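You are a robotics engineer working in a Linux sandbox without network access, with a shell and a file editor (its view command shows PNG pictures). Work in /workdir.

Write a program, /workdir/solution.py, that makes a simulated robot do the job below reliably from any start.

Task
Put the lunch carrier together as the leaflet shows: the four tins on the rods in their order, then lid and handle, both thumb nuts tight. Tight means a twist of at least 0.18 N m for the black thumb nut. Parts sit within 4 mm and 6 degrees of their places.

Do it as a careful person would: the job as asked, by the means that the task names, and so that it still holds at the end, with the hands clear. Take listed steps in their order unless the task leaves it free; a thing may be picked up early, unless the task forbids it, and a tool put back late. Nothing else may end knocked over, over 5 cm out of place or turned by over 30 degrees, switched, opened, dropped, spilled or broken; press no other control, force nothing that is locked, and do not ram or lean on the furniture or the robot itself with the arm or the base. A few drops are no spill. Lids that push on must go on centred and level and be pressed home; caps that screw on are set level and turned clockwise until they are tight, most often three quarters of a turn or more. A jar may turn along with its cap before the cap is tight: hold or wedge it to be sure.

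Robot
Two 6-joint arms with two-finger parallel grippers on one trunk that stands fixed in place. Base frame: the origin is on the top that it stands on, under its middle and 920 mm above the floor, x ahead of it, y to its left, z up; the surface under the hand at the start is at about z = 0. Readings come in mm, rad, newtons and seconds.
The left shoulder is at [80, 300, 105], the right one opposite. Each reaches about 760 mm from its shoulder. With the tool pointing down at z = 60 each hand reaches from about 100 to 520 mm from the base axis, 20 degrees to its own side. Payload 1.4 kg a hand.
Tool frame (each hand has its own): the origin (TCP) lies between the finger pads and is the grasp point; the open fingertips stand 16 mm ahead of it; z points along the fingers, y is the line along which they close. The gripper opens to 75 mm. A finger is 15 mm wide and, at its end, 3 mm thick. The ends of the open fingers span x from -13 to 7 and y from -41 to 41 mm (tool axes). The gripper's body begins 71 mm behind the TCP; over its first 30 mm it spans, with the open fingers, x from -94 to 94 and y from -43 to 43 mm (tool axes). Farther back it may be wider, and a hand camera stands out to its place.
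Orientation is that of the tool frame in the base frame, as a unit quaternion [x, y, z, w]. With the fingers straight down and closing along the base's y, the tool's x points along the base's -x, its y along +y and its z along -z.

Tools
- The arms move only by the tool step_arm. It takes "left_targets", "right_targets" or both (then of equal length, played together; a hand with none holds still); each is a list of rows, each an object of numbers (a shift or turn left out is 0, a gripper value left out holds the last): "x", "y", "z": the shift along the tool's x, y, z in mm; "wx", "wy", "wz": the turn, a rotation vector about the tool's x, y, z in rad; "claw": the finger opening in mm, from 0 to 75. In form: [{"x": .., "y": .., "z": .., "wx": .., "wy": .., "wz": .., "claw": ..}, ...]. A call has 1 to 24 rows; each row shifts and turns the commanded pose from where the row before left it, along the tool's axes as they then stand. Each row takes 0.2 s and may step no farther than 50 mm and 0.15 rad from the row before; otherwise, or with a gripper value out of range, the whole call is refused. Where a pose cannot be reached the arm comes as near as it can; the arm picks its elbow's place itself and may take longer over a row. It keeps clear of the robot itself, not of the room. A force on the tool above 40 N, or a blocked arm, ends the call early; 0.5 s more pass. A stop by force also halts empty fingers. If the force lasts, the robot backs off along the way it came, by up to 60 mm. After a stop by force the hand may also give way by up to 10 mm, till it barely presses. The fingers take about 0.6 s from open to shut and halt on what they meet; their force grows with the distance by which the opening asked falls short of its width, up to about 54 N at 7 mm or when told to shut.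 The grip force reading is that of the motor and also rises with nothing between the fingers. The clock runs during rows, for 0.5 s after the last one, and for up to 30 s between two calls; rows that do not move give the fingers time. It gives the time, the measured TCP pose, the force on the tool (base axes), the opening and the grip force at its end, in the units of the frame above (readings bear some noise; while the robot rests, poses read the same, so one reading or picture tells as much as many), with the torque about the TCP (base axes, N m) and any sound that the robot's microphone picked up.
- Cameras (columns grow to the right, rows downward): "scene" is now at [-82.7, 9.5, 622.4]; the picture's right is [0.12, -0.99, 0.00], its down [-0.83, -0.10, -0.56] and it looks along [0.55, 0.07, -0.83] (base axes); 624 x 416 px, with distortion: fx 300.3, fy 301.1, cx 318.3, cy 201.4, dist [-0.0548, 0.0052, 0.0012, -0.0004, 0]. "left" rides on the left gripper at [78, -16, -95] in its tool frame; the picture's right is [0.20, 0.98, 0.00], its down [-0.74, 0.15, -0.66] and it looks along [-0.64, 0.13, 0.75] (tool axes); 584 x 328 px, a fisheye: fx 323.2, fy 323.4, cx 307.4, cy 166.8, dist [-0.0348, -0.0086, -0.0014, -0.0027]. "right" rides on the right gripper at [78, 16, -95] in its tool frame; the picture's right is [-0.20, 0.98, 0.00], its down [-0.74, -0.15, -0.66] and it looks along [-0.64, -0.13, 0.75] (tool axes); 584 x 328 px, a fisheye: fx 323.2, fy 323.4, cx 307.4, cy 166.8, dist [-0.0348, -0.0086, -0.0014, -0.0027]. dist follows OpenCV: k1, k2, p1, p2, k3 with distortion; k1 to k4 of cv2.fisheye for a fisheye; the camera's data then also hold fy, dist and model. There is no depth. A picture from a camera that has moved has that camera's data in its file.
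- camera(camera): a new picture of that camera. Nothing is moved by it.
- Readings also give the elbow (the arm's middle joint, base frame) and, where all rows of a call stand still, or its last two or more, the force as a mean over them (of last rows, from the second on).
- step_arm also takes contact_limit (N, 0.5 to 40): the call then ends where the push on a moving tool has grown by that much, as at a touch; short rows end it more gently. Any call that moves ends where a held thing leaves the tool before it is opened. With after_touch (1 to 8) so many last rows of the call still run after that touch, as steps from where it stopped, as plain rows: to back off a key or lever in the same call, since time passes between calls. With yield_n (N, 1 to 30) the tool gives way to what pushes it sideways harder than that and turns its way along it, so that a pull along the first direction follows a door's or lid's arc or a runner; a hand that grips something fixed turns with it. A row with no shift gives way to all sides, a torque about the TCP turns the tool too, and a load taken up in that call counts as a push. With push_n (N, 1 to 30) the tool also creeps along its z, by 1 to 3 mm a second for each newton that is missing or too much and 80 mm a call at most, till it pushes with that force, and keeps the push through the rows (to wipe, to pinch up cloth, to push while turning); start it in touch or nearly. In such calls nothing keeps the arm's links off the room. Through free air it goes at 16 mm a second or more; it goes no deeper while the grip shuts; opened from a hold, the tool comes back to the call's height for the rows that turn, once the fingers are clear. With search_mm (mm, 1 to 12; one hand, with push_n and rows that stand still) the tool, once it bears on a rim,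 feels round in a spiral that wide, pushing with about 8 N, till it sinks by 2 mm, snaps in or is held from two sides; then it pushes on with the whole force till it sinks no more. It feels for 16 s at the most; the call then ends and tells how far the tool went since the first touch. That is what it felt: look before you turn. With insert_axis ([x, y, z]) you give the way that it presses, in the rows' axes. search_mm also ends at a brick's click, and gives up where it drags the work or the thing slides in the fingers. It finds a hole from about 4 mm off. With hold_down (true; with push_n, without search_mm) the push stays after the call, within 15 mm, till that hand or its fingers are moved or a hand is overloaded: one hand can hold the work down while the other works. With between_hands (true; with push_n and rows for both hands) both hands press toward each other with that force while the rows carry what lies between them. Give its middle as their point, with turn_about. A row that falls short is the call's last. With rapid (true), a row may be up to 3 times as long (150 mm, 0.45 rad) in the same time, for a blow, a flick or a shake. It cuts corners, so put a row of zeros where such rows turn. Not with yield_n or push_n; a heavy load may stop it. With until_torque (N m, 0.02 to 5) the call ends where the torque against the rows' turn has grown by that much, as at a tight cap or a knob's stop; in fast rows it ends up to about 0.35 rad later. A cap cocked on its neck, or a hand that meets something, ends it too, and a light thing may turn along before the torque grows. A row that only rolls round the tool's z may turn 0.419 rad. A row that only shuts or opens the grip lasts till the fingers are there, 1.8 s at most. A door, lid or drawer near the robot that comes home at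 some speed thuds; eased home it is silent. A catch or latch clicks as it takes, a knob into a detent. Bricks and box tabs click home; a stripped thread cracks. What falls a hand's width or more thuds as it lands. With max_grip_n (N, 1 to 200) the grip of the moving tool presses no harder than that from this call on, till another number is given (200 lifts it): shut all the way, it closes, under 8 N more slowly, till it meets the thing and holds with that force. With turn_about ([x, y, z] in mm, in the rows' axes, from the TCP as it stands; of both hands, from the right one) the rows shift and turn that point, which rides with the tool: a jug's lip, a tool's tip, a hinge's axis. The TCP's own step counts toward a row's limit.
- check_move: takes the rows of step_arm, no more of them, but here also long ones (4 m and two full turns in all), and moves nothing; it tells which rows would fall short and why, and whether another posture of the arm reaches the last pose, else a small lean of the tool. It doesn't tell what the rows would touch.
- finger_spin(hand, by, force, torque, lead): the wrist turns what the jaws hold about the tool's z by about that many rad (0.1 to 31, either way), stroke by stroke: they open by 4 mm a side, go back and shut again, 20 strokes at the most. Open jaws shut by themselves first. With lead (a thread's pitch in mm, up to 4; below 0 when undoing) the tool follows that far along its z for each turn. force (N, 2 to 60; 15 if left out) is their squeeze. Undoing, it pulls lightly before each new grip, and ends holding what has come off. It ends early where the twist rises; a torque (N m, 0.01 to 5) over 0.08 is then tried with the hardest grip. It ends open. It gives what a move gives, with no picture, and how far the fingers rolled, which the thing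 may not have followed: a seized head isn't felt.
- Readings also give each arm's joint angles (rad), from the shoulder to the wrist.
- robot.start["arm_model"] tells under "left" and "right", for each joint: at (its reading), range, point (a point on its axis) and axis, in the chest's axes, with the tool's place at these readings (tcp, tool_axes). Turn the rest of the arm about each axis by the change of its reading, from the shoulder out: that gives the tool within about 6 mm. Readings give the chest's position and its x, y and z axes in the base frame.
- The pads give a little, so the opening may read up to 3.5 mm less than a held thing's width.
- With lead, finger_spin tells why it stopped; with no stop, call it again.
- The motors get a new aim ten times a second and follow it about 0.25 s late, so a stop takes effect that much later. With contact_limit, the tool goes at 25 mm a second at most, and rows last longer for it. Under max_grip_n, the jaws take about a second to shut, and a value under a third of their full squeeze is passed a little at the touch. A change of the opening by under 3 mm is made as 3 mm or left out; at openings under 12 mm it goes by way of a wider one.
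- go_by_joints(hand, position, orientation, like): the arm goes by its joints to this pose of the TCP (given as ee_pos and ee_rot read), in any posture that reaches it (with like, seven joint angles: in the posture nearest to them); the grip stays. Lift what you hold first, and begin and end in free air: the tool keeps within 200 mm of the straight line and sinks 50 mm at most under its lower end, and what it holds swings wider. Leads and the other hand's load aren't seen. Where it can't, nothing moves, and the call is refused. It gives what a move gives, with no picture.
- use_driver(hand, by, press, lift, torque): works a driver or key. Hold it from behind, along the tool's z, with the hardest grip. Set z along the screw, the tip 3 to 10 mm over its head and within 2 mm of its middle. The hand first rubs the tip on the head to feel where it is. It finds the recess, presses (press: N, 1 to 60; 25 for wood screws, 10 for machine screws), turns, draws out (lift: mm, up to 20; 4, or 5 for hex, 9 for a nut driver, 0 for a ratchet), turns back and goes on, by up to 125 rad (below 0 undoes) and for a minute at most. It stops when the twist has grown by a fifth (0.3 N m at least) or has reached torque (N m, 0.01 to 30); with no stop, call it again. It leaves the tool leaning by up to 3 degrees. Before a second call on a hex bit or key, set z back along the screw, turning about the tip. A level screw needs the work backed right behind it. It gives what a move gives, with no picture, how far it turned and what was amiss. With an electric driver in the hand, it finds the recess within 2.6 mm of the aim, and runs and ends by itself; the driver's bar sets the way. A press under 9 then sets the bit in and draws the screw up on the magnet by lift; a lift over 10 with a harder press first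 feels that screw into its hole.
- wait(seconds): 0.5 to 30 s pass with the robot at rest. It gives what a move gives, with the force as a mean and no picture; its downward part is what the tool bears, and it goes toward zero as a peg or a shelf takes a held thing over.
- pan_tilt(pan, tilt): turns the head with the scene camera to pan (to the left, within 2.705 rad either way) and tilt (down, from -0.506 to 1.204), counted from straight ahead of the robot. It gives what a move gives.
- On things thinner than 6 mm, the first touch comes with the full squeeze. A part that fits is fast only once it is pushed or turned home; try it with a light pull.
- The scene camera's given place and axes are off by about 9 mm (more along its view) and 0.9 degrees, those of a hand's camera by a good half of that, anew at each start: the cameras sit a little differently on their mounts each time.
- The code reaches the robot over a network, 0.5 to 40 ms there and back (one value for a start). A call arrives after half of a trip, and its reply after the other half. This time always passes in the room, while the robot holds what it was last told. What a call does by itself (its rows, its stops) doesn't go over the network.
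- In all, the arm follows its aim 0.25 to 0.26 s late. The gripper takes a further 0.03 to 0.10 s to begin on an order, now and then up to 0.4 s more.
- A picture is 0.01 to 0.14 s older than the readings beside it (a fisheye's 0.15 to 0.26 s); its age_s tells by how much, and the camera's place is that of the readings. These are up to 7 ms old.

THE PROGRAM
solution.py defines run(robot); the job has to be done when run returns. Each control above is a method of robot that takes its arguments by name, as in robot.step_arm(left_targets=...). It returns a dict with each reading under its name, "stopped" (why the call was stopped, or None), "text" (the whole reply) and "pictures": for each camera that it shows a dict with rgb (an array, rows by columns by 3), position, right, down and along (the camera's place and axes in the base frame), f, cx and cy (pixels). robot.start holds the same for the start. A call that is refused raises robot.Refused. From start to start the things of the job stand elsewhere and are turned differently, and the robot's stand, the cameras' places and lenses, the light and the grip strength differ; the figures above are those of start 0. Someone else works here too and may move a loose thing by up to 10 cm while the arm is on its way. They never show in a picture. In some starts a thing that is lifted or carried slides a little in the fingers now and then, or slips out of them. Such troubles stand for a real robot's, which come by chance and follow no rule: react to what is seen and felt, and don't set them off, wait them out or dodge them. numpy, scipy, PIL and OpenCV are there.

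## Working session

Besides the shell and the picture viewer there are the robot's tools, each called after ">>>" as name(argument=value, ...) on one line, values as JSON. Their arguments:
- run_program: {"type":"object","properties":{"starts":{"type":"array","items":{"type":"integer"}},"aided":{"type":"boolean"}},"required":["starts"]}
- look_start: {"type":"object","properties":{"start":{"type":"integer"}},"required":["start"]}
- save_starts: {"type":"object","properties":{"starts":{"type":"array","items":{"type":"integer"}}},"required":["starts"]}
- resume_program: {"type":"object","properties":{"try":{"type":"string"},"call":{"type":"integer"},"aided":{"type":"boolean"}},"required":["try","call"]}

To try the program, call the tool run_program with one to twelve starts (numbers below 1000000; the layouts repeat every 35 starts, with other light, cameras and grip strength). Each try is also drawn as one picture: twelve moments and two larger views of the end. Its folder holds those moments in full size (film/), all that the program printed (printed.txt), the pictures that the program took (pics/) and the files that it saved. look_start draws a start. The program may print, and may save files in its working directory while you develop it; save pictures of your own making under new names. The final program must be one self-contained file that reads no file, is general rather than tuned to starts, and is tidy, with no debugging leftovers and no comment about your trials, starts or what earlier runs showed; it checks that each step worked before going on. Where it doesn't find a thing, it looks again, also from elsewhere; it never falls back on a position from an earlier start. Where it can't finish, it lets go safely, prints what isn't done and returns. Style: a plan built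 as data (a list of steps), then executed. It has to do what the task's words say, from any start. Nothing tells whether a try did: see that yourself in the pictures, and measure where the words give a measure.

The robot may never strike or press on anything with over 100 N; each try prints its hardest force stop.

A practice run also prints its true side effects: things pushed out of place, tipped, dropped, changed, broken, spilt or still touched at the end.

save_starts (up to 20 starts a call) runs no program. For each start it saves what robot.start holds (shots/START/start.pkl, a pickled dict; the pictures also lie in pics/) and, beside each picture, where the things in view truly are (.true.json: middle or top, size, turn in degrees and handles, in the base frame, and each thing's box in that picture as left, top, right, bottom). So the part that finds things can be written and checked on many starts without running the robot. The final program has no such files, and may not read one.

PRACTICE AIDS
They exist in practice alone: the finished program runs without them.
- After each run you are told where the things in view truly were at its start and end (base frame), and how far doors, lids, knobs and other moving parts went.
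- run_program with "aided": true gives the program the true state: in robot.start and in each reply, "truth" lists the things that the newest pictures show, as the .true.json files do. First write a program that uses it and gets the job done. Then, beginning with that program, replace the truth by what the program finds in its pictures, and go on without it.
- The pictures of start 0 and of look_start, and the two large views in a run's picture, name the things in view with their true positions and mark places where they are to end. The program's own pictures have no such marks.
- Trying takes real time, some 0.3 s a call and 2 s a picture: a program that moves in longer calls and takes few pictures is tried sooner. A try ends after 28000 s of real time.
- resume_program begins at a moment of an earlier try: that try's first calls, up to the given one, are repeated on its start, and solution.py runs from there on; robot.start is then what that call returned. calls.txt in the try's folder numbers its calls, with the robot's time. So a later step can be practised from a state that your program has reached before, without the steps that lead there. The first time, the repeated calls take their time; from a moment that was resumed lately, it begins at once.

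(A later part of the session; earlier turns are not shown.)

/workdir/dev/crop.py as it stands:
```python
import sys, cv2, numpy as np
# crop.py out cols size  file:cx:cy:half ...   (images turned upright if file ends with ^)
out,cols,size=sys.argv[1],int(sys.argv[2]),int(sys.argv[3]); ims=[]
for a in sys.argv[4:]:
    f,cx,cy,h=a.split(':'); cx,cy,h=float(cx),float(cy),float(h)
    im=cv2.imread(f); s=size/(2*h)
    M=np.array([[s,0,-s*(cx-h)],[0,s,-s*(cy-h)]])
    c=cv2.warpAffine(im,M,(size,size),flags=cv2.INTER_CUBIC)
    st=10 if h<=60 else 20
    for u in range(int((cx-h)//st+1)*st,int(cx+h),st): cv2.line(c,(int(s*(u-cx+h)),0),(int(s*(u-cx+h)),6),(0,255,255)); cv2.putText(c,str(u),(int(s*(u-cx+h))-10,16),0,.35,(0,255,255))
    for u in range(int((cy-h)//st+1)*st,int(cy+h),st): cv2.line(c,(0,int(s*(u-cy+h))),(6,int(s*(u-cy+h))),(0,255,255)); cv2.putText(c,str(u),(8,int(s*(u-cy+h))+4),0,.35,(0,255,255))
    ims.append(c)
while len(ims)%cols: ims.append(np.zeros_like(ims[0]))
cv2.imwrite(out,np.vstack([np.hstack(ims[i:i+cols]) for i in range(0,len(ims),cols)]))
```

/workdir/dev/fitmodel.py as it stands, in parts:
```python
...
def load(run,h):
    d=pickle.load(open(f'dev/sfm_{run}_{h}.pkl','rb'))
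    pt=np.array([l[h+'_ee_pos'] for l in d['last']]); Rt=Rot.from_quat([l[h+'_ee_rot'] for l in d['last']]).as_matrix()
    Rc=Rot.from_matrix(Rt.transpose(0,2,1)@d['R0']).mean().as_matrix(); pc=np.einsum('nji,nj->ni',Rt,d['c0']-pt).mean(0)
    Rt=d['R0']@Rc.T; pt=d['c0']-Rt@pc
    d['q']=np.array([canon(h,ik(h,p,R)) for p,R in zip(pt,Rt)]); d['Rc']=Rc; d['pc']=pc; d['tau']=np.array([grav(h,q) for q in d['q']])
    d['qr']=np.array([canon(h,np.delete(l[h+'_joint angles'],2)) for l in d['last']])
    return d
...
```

```bash
mkdir -p /workdir/src; cd /workdir; cat > src/10_geom.py <<'E'
import math
from dataclasses import dataclass, field

import cv2
import numpy as np
import scipy.sparse
from scipy.spatial.transform import Rotation

DEG = math.pi / 180
X, Y, Z = 0, 1, 2


class Trouble(Exception):
    """A step did not work out."""


# ---------------------------------------------------------------- poses (4 x 4, mm; leading axes allowed)

def turn(axis, angle):
    angle = np.asarray(angle, float)
    pose = np.tile(np.eye(4), angle.shape + (1, 1))
    i, j = (axis + 1) % 3, (axis + 2) % 3
    pose[..., i, i] = pose[..., j, j] = np.cos(angle)
    pose[..., j, i] = np.sin(angle)
    pose[..., i, j] = -np.sin(angle)
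    return pose


def shift(x=0., y=0., z=0.):
    offset = np.stack(np.broadcast_arrays(x, y, z), -1)
    pose = np.tile(np.eye(4), offset.shape[:-1] + (1, 1))
    pose[..., :3, 3] = offset
    return pose


def pose_of(position, rotation):
    pose = np.eye(4)
    pose[:3, :3], pose[:3, 3] = rotation, position
    return pose


def standing(x, y, z, yaw):
    return shift(x, y, z) @ turn(Z, yaw)


def leaning(azimuth, tilt):
    """The tool pointing down, its fingertips leaning by tilt towards azimuth, closing horizontally."""
    return turn(Z, azimuth) @ turn(Y, math.pi - np.asarray(tilt))


def yaw_of(pose):
    return math.atan2(pose[1, 0], pose[0, 0])


def tilt_of(pose):
    return math.acos(min(1., pose[2, 2]))


def levelled(pose):
    return standing(*pose[:3, 3], yaw_of(pose))


def inverse(pose):
    return np.linalg.inv(pose)


def carry(pose, points):
    return np.asarray(points, float) @ np.swapaxes(pose[..., :3, :3], -1, -2) + pose[..., None, :3, 3]


def nudged(pose, step):
    """The pose turned about its own origin by step[:3] and shifted by step[3:], in base axes."""
    return pose_of(pose[:3, 3] + step[3:], Rotation.from_rotvec(step[:3]).as_matrix() @ pose[:3, :3])


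def step_between(a, b):
    return np.r_[Rotation.from_matrix(b[:3, :3] @ a[:3, :3].T).as_rotvec(), b[:3, 3] - a[:3, 3]]


def norm(vectors):
    return np.sqrt(np.sum(np.square(vectors), -1))


def unit(vectors):
    return vectors / np.maximum(norm(vectors), 1e-9)[..., None]


def dot(a, b):
    return np.sum(a * b, -1)


def wrapped(angle, period=2 * math.pi):
    return (angle + period / 2) % period - period / 2


def combinations(*values):
    return [grid.ravel() for grid in np.meshgrid(*values, indexing="ij")]
E
cat > src/20_arm.py <<'E'


# ---------------------------------------------------------------- the arms

UPPER_ARM, FOREARM, WRIST_LINK = 264., (245., 0., 60.), 73.9
WRIST_TO_TCP = np.array([44., 0., 166.4])
JOINT_LOW = np.array([-2.5, -1.536, 0.42, -1.536, -1.535, -2.059])
JOINT_HIGH = np.array([2.5, 2.059, 3.054, 1.536, 1.535, 2.059])
JOINT_AXES = np.array([[0, 0, 1], [0, 1, 0], [0, 1, 0], [0, 1, 0], [-1, 0, 0], [0, 0, 1]], float)
LINK_MASSES = np.array([0., 1.2, 1.0, 0.45, 0.4, 0.7])
LINK_MIDDLES = np.array([[0, 0, 0], [0, 0, 132], [122, 0, 30], [0, 0, 37], [0, 0, 10], [4, 0, 76]], float)
JOINT_PLAY = np.array([0., 0.1, 0.1, 0.12, 0.12, 0.15]) * DEG
# What is learnt about an arm: 6 joint offsets, 6 joint compliances (per N m), 6 errors of the camera's mount.
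FLAW_MEAN = np.r_[np.zeros(6), np.array([0, .045, .07, .22, .55, .5]) * DEG, np.zeros(6)]
FLAW_SPREAD = np.r_[np.array([.7, .7, .7, 3, 3, 3, .001, .02, .03, .1, .25, .25, .5, .5, .5]) * DEG, 4, 4, 4]
JOINT_SCATTER = np.array([.11, .05, .06, .08, .09, .1]) * DEG


class Arm:
    """Kinematics of one arm. `read` angles are the motors' own; `true` angles include offsets and sag."""

    def __init__(self, name):
        self.name = name
        self.side = 1 if name == "right" else -1
        self.base = np.array([60., -300. * self.side, 105.])
        axes = np.array([[-.203 * self.side, -.7387, -.6428], [.9791, -.153 * self.side, -.133 * self.side],
                         [0, -.6564, .7545]])
        self.mount = pose_of([78, 16 * self.side, -95], Rotation.from_matrix(axes).as_matrix())
        self.flaws = FLAW_MEAN.copy()

    def links(self, angles):
        """The frames of the six links, each with its origin on its joint's axis."""
        q = np.moveaxis(np.asarray(angles), -1, 0)
        chain = [shift(*self.base) @ turn(Z, q[0])]
        for link in (shift(20) @ turn(Y, q[1]), shift(z=UPPER_ARM) @ turn(Y, q[2] - math.pi / 2),
                     shift(*FOREARM) @ turn(Y, q[3] + math.pi / 2), shift(z=WRIST_LINK) @ turn(X, -q[4]),
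                     turn(Z, q[5])):
            chain.append(chain[-1] @ link)
        return np.stack(chain, -3)

    def tool(self, angles):
        return self.links(angles)[..., 5, :, :] @ shift(*WRIST_TO_TCP)

    def solve(self, tool):
        """Joint angles for a pose of the tool; NaN where it is too far."""
        tool_x, tool_z = tool[..., :3, 0], tool[..., :3, 2]
        wrist = tool[..., :3, 3] - tool[..., :3, :3] @ WRIST_TO_TCP - self.base
        azimuth = np.arctan2(wrist[..., 1], wrist[..., 0])
        plane = turn(Z, azimuth)[..., :3, :]
        outward, across, up = plane[..., 0], plane[..., 1], plane[..., 2]
        sideways = np.arcsin(np.clip(dot(tool_z, across), -1, 1))
        pitch = np.arctan2(dot(tool_z, outward), -tool_z[..., 2])
        out = dot(wrist, outward) - WRIST_LINK * np.sin(pitch) - 20
        high = wrist[..., 2] + WRIST_LINK * np.cos(pitch)
        span, forearm = np.hypot(out, high), norm(np.array(FOREARM))
        with np.errstate(invalid="ignore"):
            shoulder = np.arctan2(out, high) - np.arccos(
                (UPPER_ARM ** 2 + span ** 2 - forearm ** 2) / (2 * UPPER_ARM * span))
            elbow = math.pi + math.atan2(FOREARM[2], FOREARM[0]) - np.arccos(
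                (UPPER_ARM ** 2 + forearm ** 2 - span ** 2) / (2 * UPPER_ARM * forearm))
        unrolled = -outward * np.cos(pitch)[..., None] - up * np.sin(pitch)[..., None]
        roll = np.arctan2(dot(tool_x, np.cross(tool_z, unrolled)), dot(tool_x, unrolled))
        return np.stack([azimuth, shoulder, elbow, math.pi - pitch - shoulder - elbow, sideways, roll], -1)

    def axes(self, angles):
        links = self.links(angles)
        return links, links[..., :3, 3], (links[..., :3, :3] @ JOINT_AXES[:, :, None])[..., 0]

    def jacobian(self, angles, point):
        """How a point that rides on the tool turns and shifts with each joint."""
        _, origins, axes = self.axes(angles)
        return np.vstack([axes.T, np.cross(axes, point - origins).T])

    def gravity(self, angles):
        """The torque of the arm's weight on each joint, N m."""
        links, origins, axes = self.axes(angles)
        middles = origins + (links[..., :3, :3] @ LINK_MIDDLES[:, :, None])[..., 0]
        moments = np.flip(np.cumsum(np.flip(middles * LINK_MASSES[:, None], -2), -2), -2)
        moments -= origins * np.cumsum(LINK_MASSES[::-1])[::-1, None]
        return 9.81e-3 * dot(np.cross(moments, [0, 0, -1]), axes)

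    def true(self, read):
        torque = self.gravity(read + self.flaws[:6])
        play = JOINT_PLAY * np.tanh(torque / [.3, .3, .3, .05, .05, .05])
        return read + self.flaws[:6] + self.flaws[6:12] * torque + play

    def read(self, true):
        read = true - self.flaws[:6]
        for _ in range(2):
            read = read + true - self.true(read)
        return read

    def room(self, true):
        """How far the nearest joint limit is, rad; negative if the pose can't be reached."""
        read = true - self.flaws[:6]
        return np.nan_to_num(np.minimum(read - JOINT_LOW, JOINT_HIGH - read).min(-1), nan=-1.)

    def camera_on_tool(self):
        return nudged(self.mount, self.flaws[12:])

    def reading(self, reply):
        """The read angles from a reply, averaged over its two accounts of them."""
        q = np.delete(reply[self.name + "_joint angles"], 2)
        q = np.r_[self.side * q[0], q[1:4], self.side * (math.pi / 2 - q[4]), self.side * q[5]]
        told = pose_of(reply[self.name + "_ee_pos"], Rotation.from_quat(reply[self.name + "_ee_rot"]).as_matrix())
        both = self.solve(nudged(self.tool(q), step_between(self.tool(q), told) * [.5, .5, .5, .7, .7, .7]))
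        return both if np.abs(both - q).max() < 0.02 else q
E
cat > src/30_shot.py <<'E'


# ---------------------------------------------------------------- pictures of the hand cameras

class Shot:
    """A fisheye picture, with the arm's read angles and finger opening at the time."""

    def __init__(self, arm, read, opening, picture):
        self.arm, self.read, self.opening = arm, read, opening
        self.rgb = np.asarray(picture["rgb"], np.uint8)
        self.focal = np.array([picture["f"], picture["fy"]])
        self.middle = np.array([picture["cx"], picture["cy"]])
        self.lens = list(picture["dist"][:4])[::-1] + [1.]
        self.angles = arm.true(read)
        self.pose = arm.tool(self.angles) @ arm.camera_on_tool()

    def rays(self, pixels):
        """Unit directions in the camera's axes."""
        flat = (pixels - self.middle) / self.focal
        angle = radius = norm(flat)
        for _ in range(10):
            angle = radius / np.polyval(self.lens, angle ** 2)
        return np.c_[unit(flat) * np.sin(angle)[:, None], np.cos(angle)]

    def project(self, points, pose=None):
        pose = self.pose if pose is None else pose
        local = (points - pose[:3, 3]) @ pose[:3, :3]
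        angle = np.minimum(np.arctan2(norm(local[..., :2]), local[..., 2]), 1.4)
        return self.middle + self.focal * unit(local[..., :2]) * (angle * np.polyval(self.lens, angle ** 2))[..., None]


def landmarks(shot):
    """Distinct spots of a picture: their pixels, rays and descriptions."""
    grey = cv2.cvtColor(shot.rgb, cv2.COLOR_RGB2GRAY)
    grey = (255 * np.minimum(grey / np.percentile(grey, 99), 1) ** 0.7).astype(np.uint8)
    spots, words = cv2.SIFT_create(1500, contrastThreshold=0.015, enable_precise_upscale=True).detectAndCompute(grey, None)
    pixels = np.array([spot.pt for spot in spots]).reshape(-1, 2)
    keep = (norm(pixels - shot.middle) < 310) & (np.array([spot.size for spot in spots]) < 9)
    words = words[keep] if len(spots) else np.zeros((0, 128), np.float32)
    return pixels[keep], shot.rays(pixels[keep]), np.sqrt(words / words.sum(1, keepdims=True))


def shared_landmarks(shots):
    """For all pairs of pictures the spots that both show: (first picture, second picture, first ray, second ray)."""
    marks = [landmarks(shot) for shot in shots]
    found = []
    for i, (pixels_i, rays_i, words_i) in enumerate(marks):
        for j, (pixels_j, rays_j, words_j) in enumerate(marks[:i]):
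            if min(len(words_i), len(words_j)) < 10 or norm(shots[i].pose[:3, 3] - shots[j].pose[:3, 3]) < 50:
                continue
            alike = words_i @ words_j.T
            own, best = np.arange(len(alike)), alike.argmax(1)
            mutual, first = alike.argmax(0)[best] == own, alike[own, best]
            alike[own, best] = 0
            keep = mutual & (1 - first < 0.56 * (1 - alike.max(1))) & (norm(pixels_i - pixels_j[best]) > 4)
            if keep.sum() >= 6:
                found.append((np.full(keep.sum(), i), np.full(keep.sum(), j), rays_i[keep], rays_j[best[keep]]))
    if not found:
        raise Trouble("the pictures have nothing in common")
    return [np.concatenate(column) for column in zip(*found)]


def calibrate(arms, shots):
    """Find the arms' flaws such that the rays to each shared spot meet. Returns how many pairs of rays then do."""
    first, second, rays_a, rays_b = shared_landmarks(shots)
    count, flaws = len(shots), len(FLAW_MEAN)
    mean = np.r_[np.zeros(6 * count), np.tile(FLAW_MEAN, len(arms))]
    spread = np.r_[np.tile(JOINT_SCATTER, count), np.tile(FLAW_SPREAD, len(arms))]
    state = mean.copy()
    columns = np.c_[6 * first[:, None] + np.arange(6), 6 * second[:, None] + np.arange(6)].ravel()
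    rows = np.repeat(np.arange(len(first)), 12)
    for tolerance in np.r_[np.geomspace(0.08, 0.001, 22), [0.001] * 5]:
        moves = np.zeros((6 * count, len(state)))
        for arm, values in zip(arms, state[6 * count:].reshape(-1, flaws)):
            arm.flaws = values.copy()
        for i, shot in enumerate(shots):
            arm, own = shot.arm, slice(6 * i, 6 * i + 6)
            shot.angles = arm.true(shot.read) + state[own]
            tool = arm.tool(shot.angles)
            shot.pose = tool @ arm.camera_on_tool()
            joints, at = arm.jacobian(shot.angles, shot.pose[:3, 3]), 6 * count + flaws * arms.index(arm)
            moves[own, own] = joints
            moves[own, at:at + flaws] = np.c_[joints, joints * arm.gravity(shot.angles), np.kron(np.eye(2), tool[:3, :3])]
        poses = np.array([shot.pose for shot in shots])
        a = (poses[first, :3, :3] @ rays_a[:, :, None])[..., 0]
        b = (poses[second, :3, :3] @ rays_b[:, :, None])[..., 0]
        between = poses[second, :3, 3] - poses[first, :3, 3]
        way = unit(between)
        size = np.hypot(norm(np.cross(way, a)), norm(np.cross(way, b))) + 0.05
        miss = dot(np.cross(a, b), way)
        by_shift = (np.cross(a, b) - miss[:, None] * way) / norm(between)[:, None]
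        slopes = np.c_[np.cross(a, np.cross(b, way)), -by_shift, np.cross(b, np.cross(way, a)), by_shift]
        ahead = dot(a - b, way) > -3 * tolerance
        weight = ahead / (1 + (miss / size / tolerance) ** 2) / size / (2 * tolerance)
        slopes = scipy.sparse.csr_matrix(((slopes * weight[:, None]).ravel(), (rows, columns)), (len(first), 6 * count))
        normal = moves.T @ (slopes.T @ slopes).toarray() @ moves + np.diag(spread ** -2.)
        state -= np.linalg.solve(normal, moves.T @ (slopes.T @ (miss * weight)) + (state - mean) / spread ** 2)
    return int(np.sum(ahead & (np.abs(miss / size) < 0.002)))
E
cat > dev/build.py <<'E'
import glob,sys
parts=sorted(glob.glob('/workdir/src/[0-9]*.py'))
s=''.join(open(p).read() for p in parts)
open('/workdir/dev/lib.py','w').write(s)
if len(sys.argv)>1:
    open('/workdir/solution.py','w').write(s+''.join('\n\n'+open(f).read() for f in sys.argv[1:] if f!='final'))
E
cat > dev/t2.py <<'E'
from lib import *
import pickle,time,sys
np.set_printoptions(precision=2,suppress=True,linewidth=200)
for run in ('005_start3','005_start5','005_start42'):
    L=pickle.load(open(f'runs/{run}/log.pkl','rb'))
    for sub in (slice(0,None,2),slice(0,None,5),slice(1,None,5),slice(2,None,5)):
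        arms=[Arm('left'),Arm('right')]; shots=[]
        for a in arms:
            shots+=[Shot(a,a.reading(l['last']),75,l['pictures'][a.name]) for l in L if l['cam']==a.name and l['tag']=='cal'][sub]
        t=time.time(); n=calibrate(arms,shots); print(run,len(shots),n,'%.1fs'%(time.time()-t))
        for a in arms: print('  ',a.flaws[:15]/DEG,a.flaws[15:])
        if sub.step==2: pickle.dump([a.flaws for a in arms],open(f'dev/flaws_{run}.pkl','wb'))
E
python3 dev/build.py; python3 dev/t2.py
```

```text
005_start3 46 16711 6.4s
   [ 0.29  0.09 -0.14 -2.21 -3.48  4.78  0.    0.05  0.07  0.25  0.36  0.49 -0.12  0.11  0.01] [-5.39  4.47  1.62]
   [-0.26  0.19 -0.33 -0.44 -1.48  1.24  0.    0.04  0.06  0.25  0.67  0.51  0.03 -0.13 -0.1 ] [-1.58  3.94  5.98]
005_start3 18 2459 1.8s
   [ 0.29  0.06 -0.61 -1.72 -3.57  4.86  0.    0.05  0.07  0.24  0.35  0.49 -0.08  0.04  0.01] [-5.64  4.43  0.5 ]
   [-0.3   0.1  -0.59 -0.21 -1.46  1.26  0.    0.04  0.06  0.21  0.62  0.49  0.02 -0.09 -0.1 ] [-0.81  4.    4.09]
005_start3 18 2260 1.8s
   [ 0.52  0.01 -0.26 -1.74 -3.63  4.92  0.    0.04  0.06  0.22  0.5   0.5  -0.16  0.08  0.02] [-3.73  3.85  1.16]
   [-0.16  0.09 -0.16 -0.51 -1.47  1.24  0.    0.04  0.07  0.22  0.46  0.5   0.06 -0.14 -0.1 ] [-1.53  3.94  5.02]
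005_start3 18 2031 1.9s
   [ 0.51  0.12 -0.07 -2.28 -3.54  4.82  0.    0.04  0.07  0.23  0.31  0.5  -0.08  0.18  0.02] [-5.04  4.05  0.5 ]
   [-0.13  0.11 -0.   -0.71 -1.51  1.17  0.    0.04  0.07  0.25  0.58  0.5   0.01 -0.19 -0.09] [-2.41  3.3   4.15]
005_start5 46 19231 9.2s
   [-0.99 -0.08 -0.64 -4.32 -2.84 -1.77  0.    0.04  0.06  0.24  0.83  0.48 -0.   -0.08  0.03] [ 0.47 -2.46 -0.56]
   [-0.9   0.18 -0.6   0.63 -2.35 -2.3   0.    0.03  0.06  0.21 -0.03  0.49  0.14 -0.03 -0.13] [6.19 2.77 0.81]
005_start5 18 2434 2.1s
   [-0.96 -0.34 -0.27 -4.62 -2.94 -1.72  0.    0.04  0.07  0.22  0.81  0.49  0.03 -0.05  0.03] [ 1.14 -2.51 -0.09]
   [-0.99  0.11 -0.57  0.52 -2.45 -2.13  0.    0.04  0.06  0.19  0.42  0.51  0.25 -0.15 -0.13] [ 7.06  3.14 -0.16]
005_start5 18 2335 1.9s
   [-0.83 -0.02 -0.37 -4.58 -2.92 -1.57  0.    0.04  0.06  0.25  0.87  0.49 -0.11 -0.06  0.02] [ 1.25 -1.95  0.32]
   [-0.73  0.17 -0.23  0.24 -2.31 -2.27  0.    0.04  0.07  0.21  0.29  0.5   0.17  0.01 -0.14] [5.89 3.07 2.11]
005_start5 18 1548 2.1s
   [-1.06 -0.21 -0.09 -4.64 -2.81 -1.85  0.    0.05  0.07  0.24  0.7   0.52 -0.03 -0.23  0.05] [ 0.19 -3.09  0.19]
   [-0.94 -0.15  0.12  0.17 -2.4  -2.29  0.    0.04  0.07  0.22  0.31  0.5   0.11 -0.05 -0.13] [6.04 2.74 0.16]
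005_start42 46 14728 6.9s
   [-0.69  0.2  -0.59  0.3  -0.42 -1.43  0.    0.03  0.07  0.18  0.29  0.51 -0.86 -0.31  0.08] [ 1.35 -3.67 -4.08]
   [-0.75  0.14 -0.36  2.52 -0.71  1.39  0.    0.04  0.06  0.29  0.76  0.5  -0.45 -0.63  0.06] [-2.51 -0.96  2.85]
005_start42 18 1838 1.7s
   [-0.59 -0.03 -0.25  0.27 -0.43 -1.37  0.    0.04  0.07  0.23  0.55  0.5  -0.81 -0.31  0.08] [ 1.32 -3.84 -4.13]
   [-0.65 -0.06  0.17  2.17 -0.78  1.5   0.    0.05  0.07  0.23  0.6   0.5  -0.47 -0.55  0.08] [-2.43 -1.54  1.57]
005_start42 18 1957 1.7s
   [-0.67 -0.07 -0.15  0.   -0.62 -1.49  0.    0.04  0.07  0.21  0.65  0.5  -0.83 -0.3   0.09] [ 2.02 -4.35 -3.85]
   [-0.78  0.02  0.02  2.15 -0.68  1.36  0.    0.04  0.07  0.21  0.67  0.49 -0.43 -0.64  0.07] [-2.17 -1.1   2.46]
005_start42 18 1603 1.8s
   [-0.58  0.05 -0.23  0.04 -0.45 -1.34  0.    0.05  0.07  0.21  0.35  0.49 -0.86 -0.28  0.08] [ 1.25 -3.81 -4.16]
   [-0.84  0.03  0.04  2.26 -0.76  1.26  0.    0.04  0.07  0.23  0.64  0.5  -0.48 -0.68  0.07] [-2.14 -1.34  1.61]
```

```bash
cd /workdir; cat > dev/shape0.py <<'E'
from lib import *
import pickle,sys
arms={'left':Arm('left'),'right':Arm('right')}
for a,f in zip(arms.values(),pickle.load(open('dev/flaws_005_start3.pkl','rb'))): a.flaws=f
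L=[l for l in pickle.load(open('runs/008_start3/log.pkl','rb')) if l['tag']=='shape' and l['cam']=='right']
def line(im,sh,P,col,S,o):
    uv=(sh.project(np.array(P,float))+.5-o)*S-.5
    cv2.polylines(im,[np.round(uv*16).astype(np.int32)],False,col,1,cv2.LINE_AA,4)
ims=[]
for l in [L[i] for i in (0,1,2,3,4,7)]:
    sh=Shot(arms['right'],arms['right'].reading(l['last']),75,l['pictures']['right']); A=arms['left']; q=A.true(A.reading(l['last'])); T=A.tool(q); F=A.links(q)
    c=sh.project(carry(T,[[-30,0,-90]]))[0]; o=np.round(np.clip(c-120,0,[344,88])); S=2.7
    im=(255*(sh.rgb[int(o[1]):int(o[1])+240,int(o[0]):int(o[0])+240,::-1]/255.)**.55).astype(np.uint8); im=cv2.resize(im,None,fx=S,fy=S,interpolation=cv2.INTER_CUBIC)
    side=abs(unit(T[:3,3]-sh.pose[:3,3])@T[:3,1])>.7
    for z in range(20,-221,-20): line(im,sh,carry(T,[[u,0,z] if side else [-44,u,z] for u in range(-120,101,10)]),(0,255,255) if z%100==0 else (255,200,0),S,o)
    for u in range(-120,101,20): line(im,sh,carry(T,[[u,0,z] if side else [-44,u,z] for z in range(20,-221,-10)]),(0,255,255) if u%100==0 else (255,200,0),S,o)
    print(side,carry(inverse(T),[sh.pose[:3,3]]).round(),(q/DEG).round()); ims.append(im)
cv2.imwrite('dev/m1.png',np.vstack([np.hstack(ims[:3]),np.hstack(ims[3:])]))
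E
python3 dev/shape0.py
```

```text
True [[ -62. -400.  -28.]] [-37. -22. 129.  47.   4.  -9.]
True [[ -58. -401.  -28.]] [-37. -22. 129.  47.   4.  -9.]
False [[-364.   50.  -24.]] [-63. -23. 133.  47.  14.  56.]
False [[-365.   51.  -24.]] [-62. -23. 132.  47.  14.  56.]
True [[-127.  365.  -13.]] [-59. -39. 144.  50.  12. 122.]
False [[-347.   80.  -43.]] [-51.  -5. 125.  34.   1.  84.]
```

View /workdir/dev/m1.png

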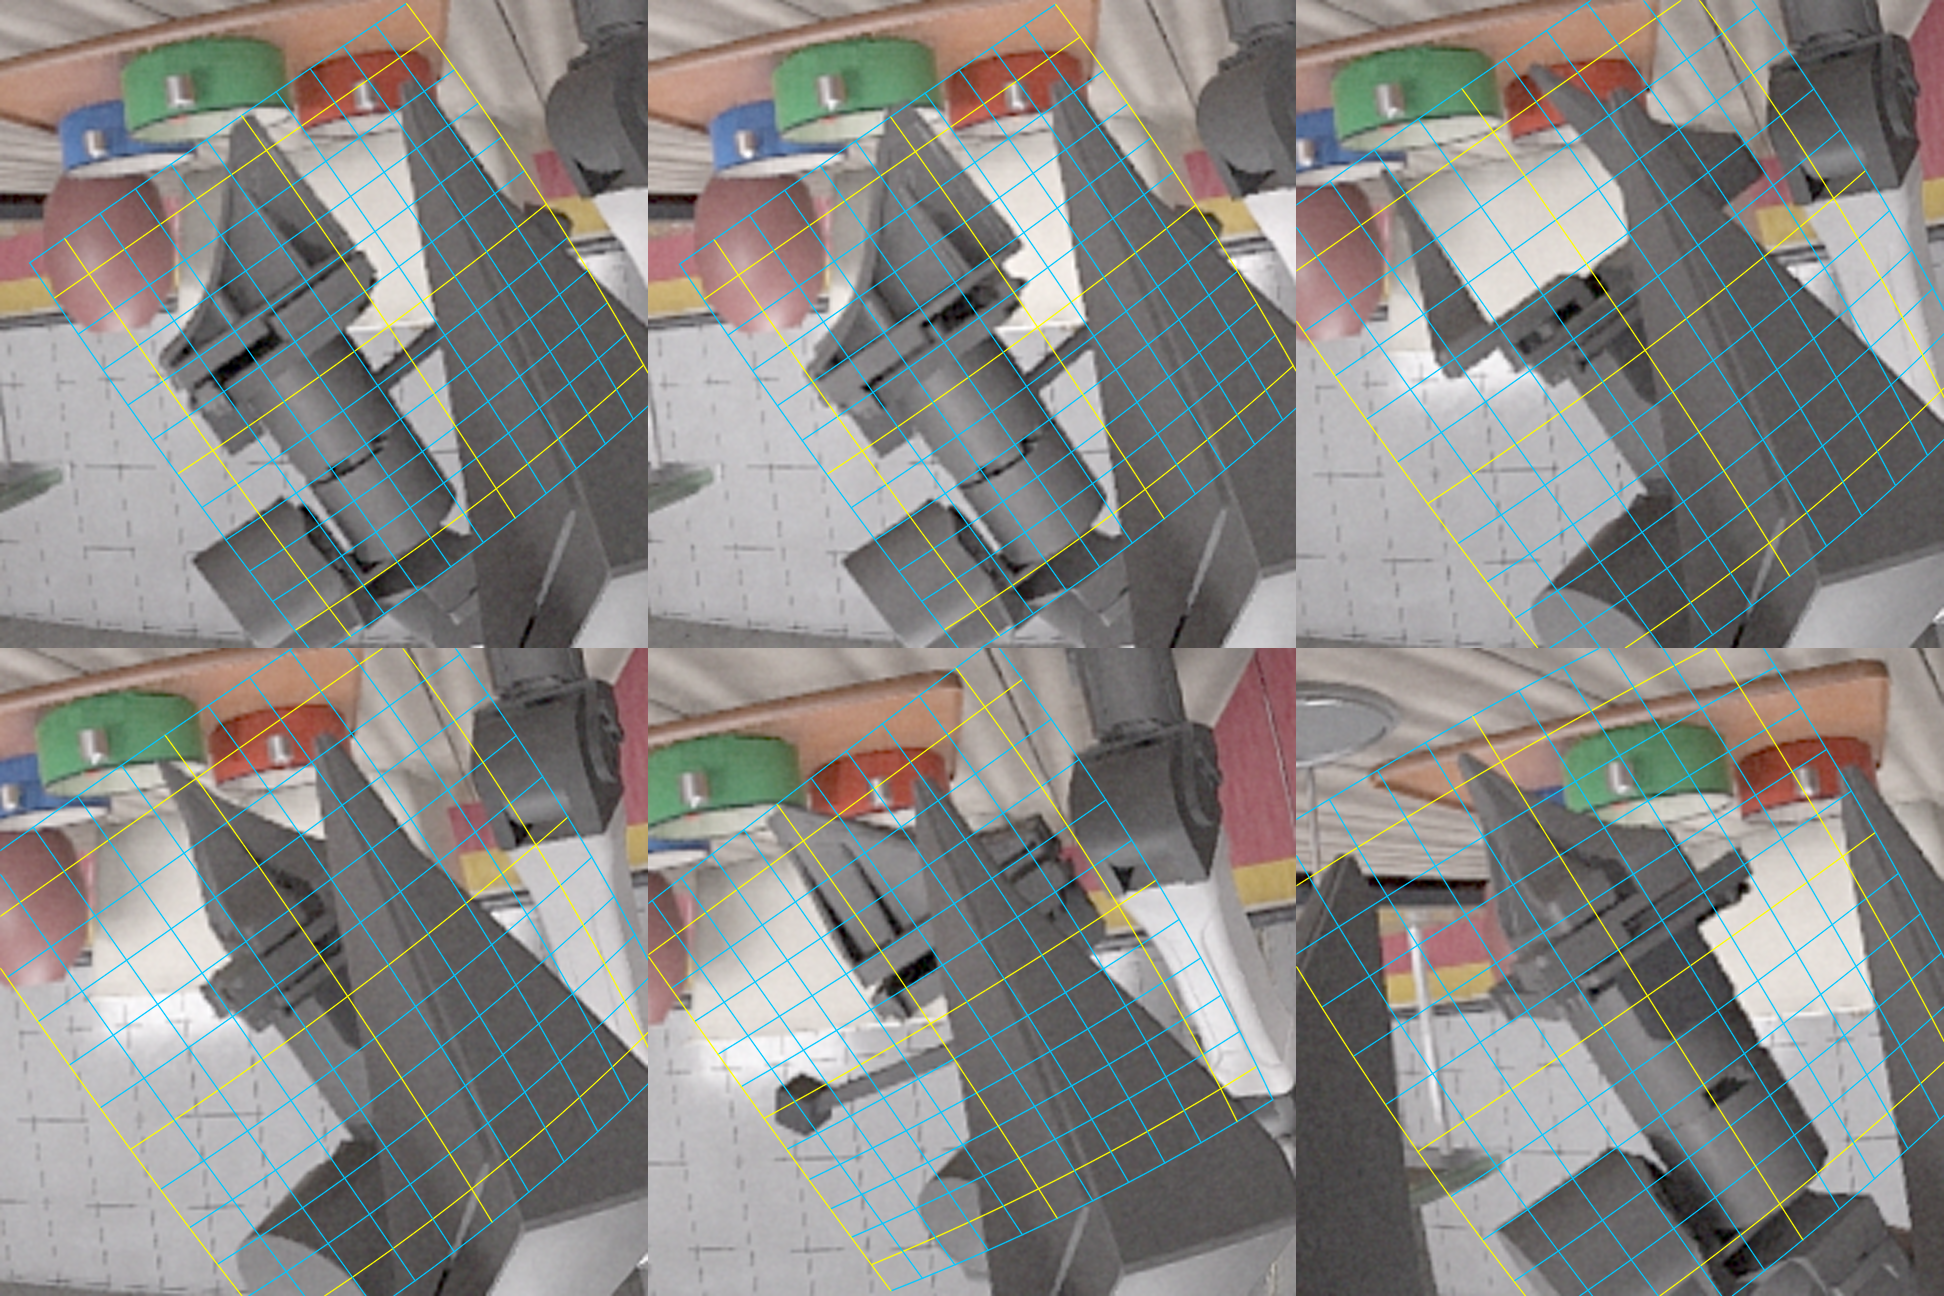

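```bash
cd /workdir; P=runs/004_start0/pics; python3 dev/crop.py dev/m1.png 4 480 $P/004_left.png:190:105:85 $P/011_left.png:355:80:30 $P/026_right.png:300:60:140 $P/026_right.png:520:90:75 $P/028_right.png:500:100:65 runs/008_start3/pics/030_right.png:60:90:65 $P/046_right.png:465:45:50 runs/007_start3/pics/013_right.png:290:70:75
```

```text
(no output)
```

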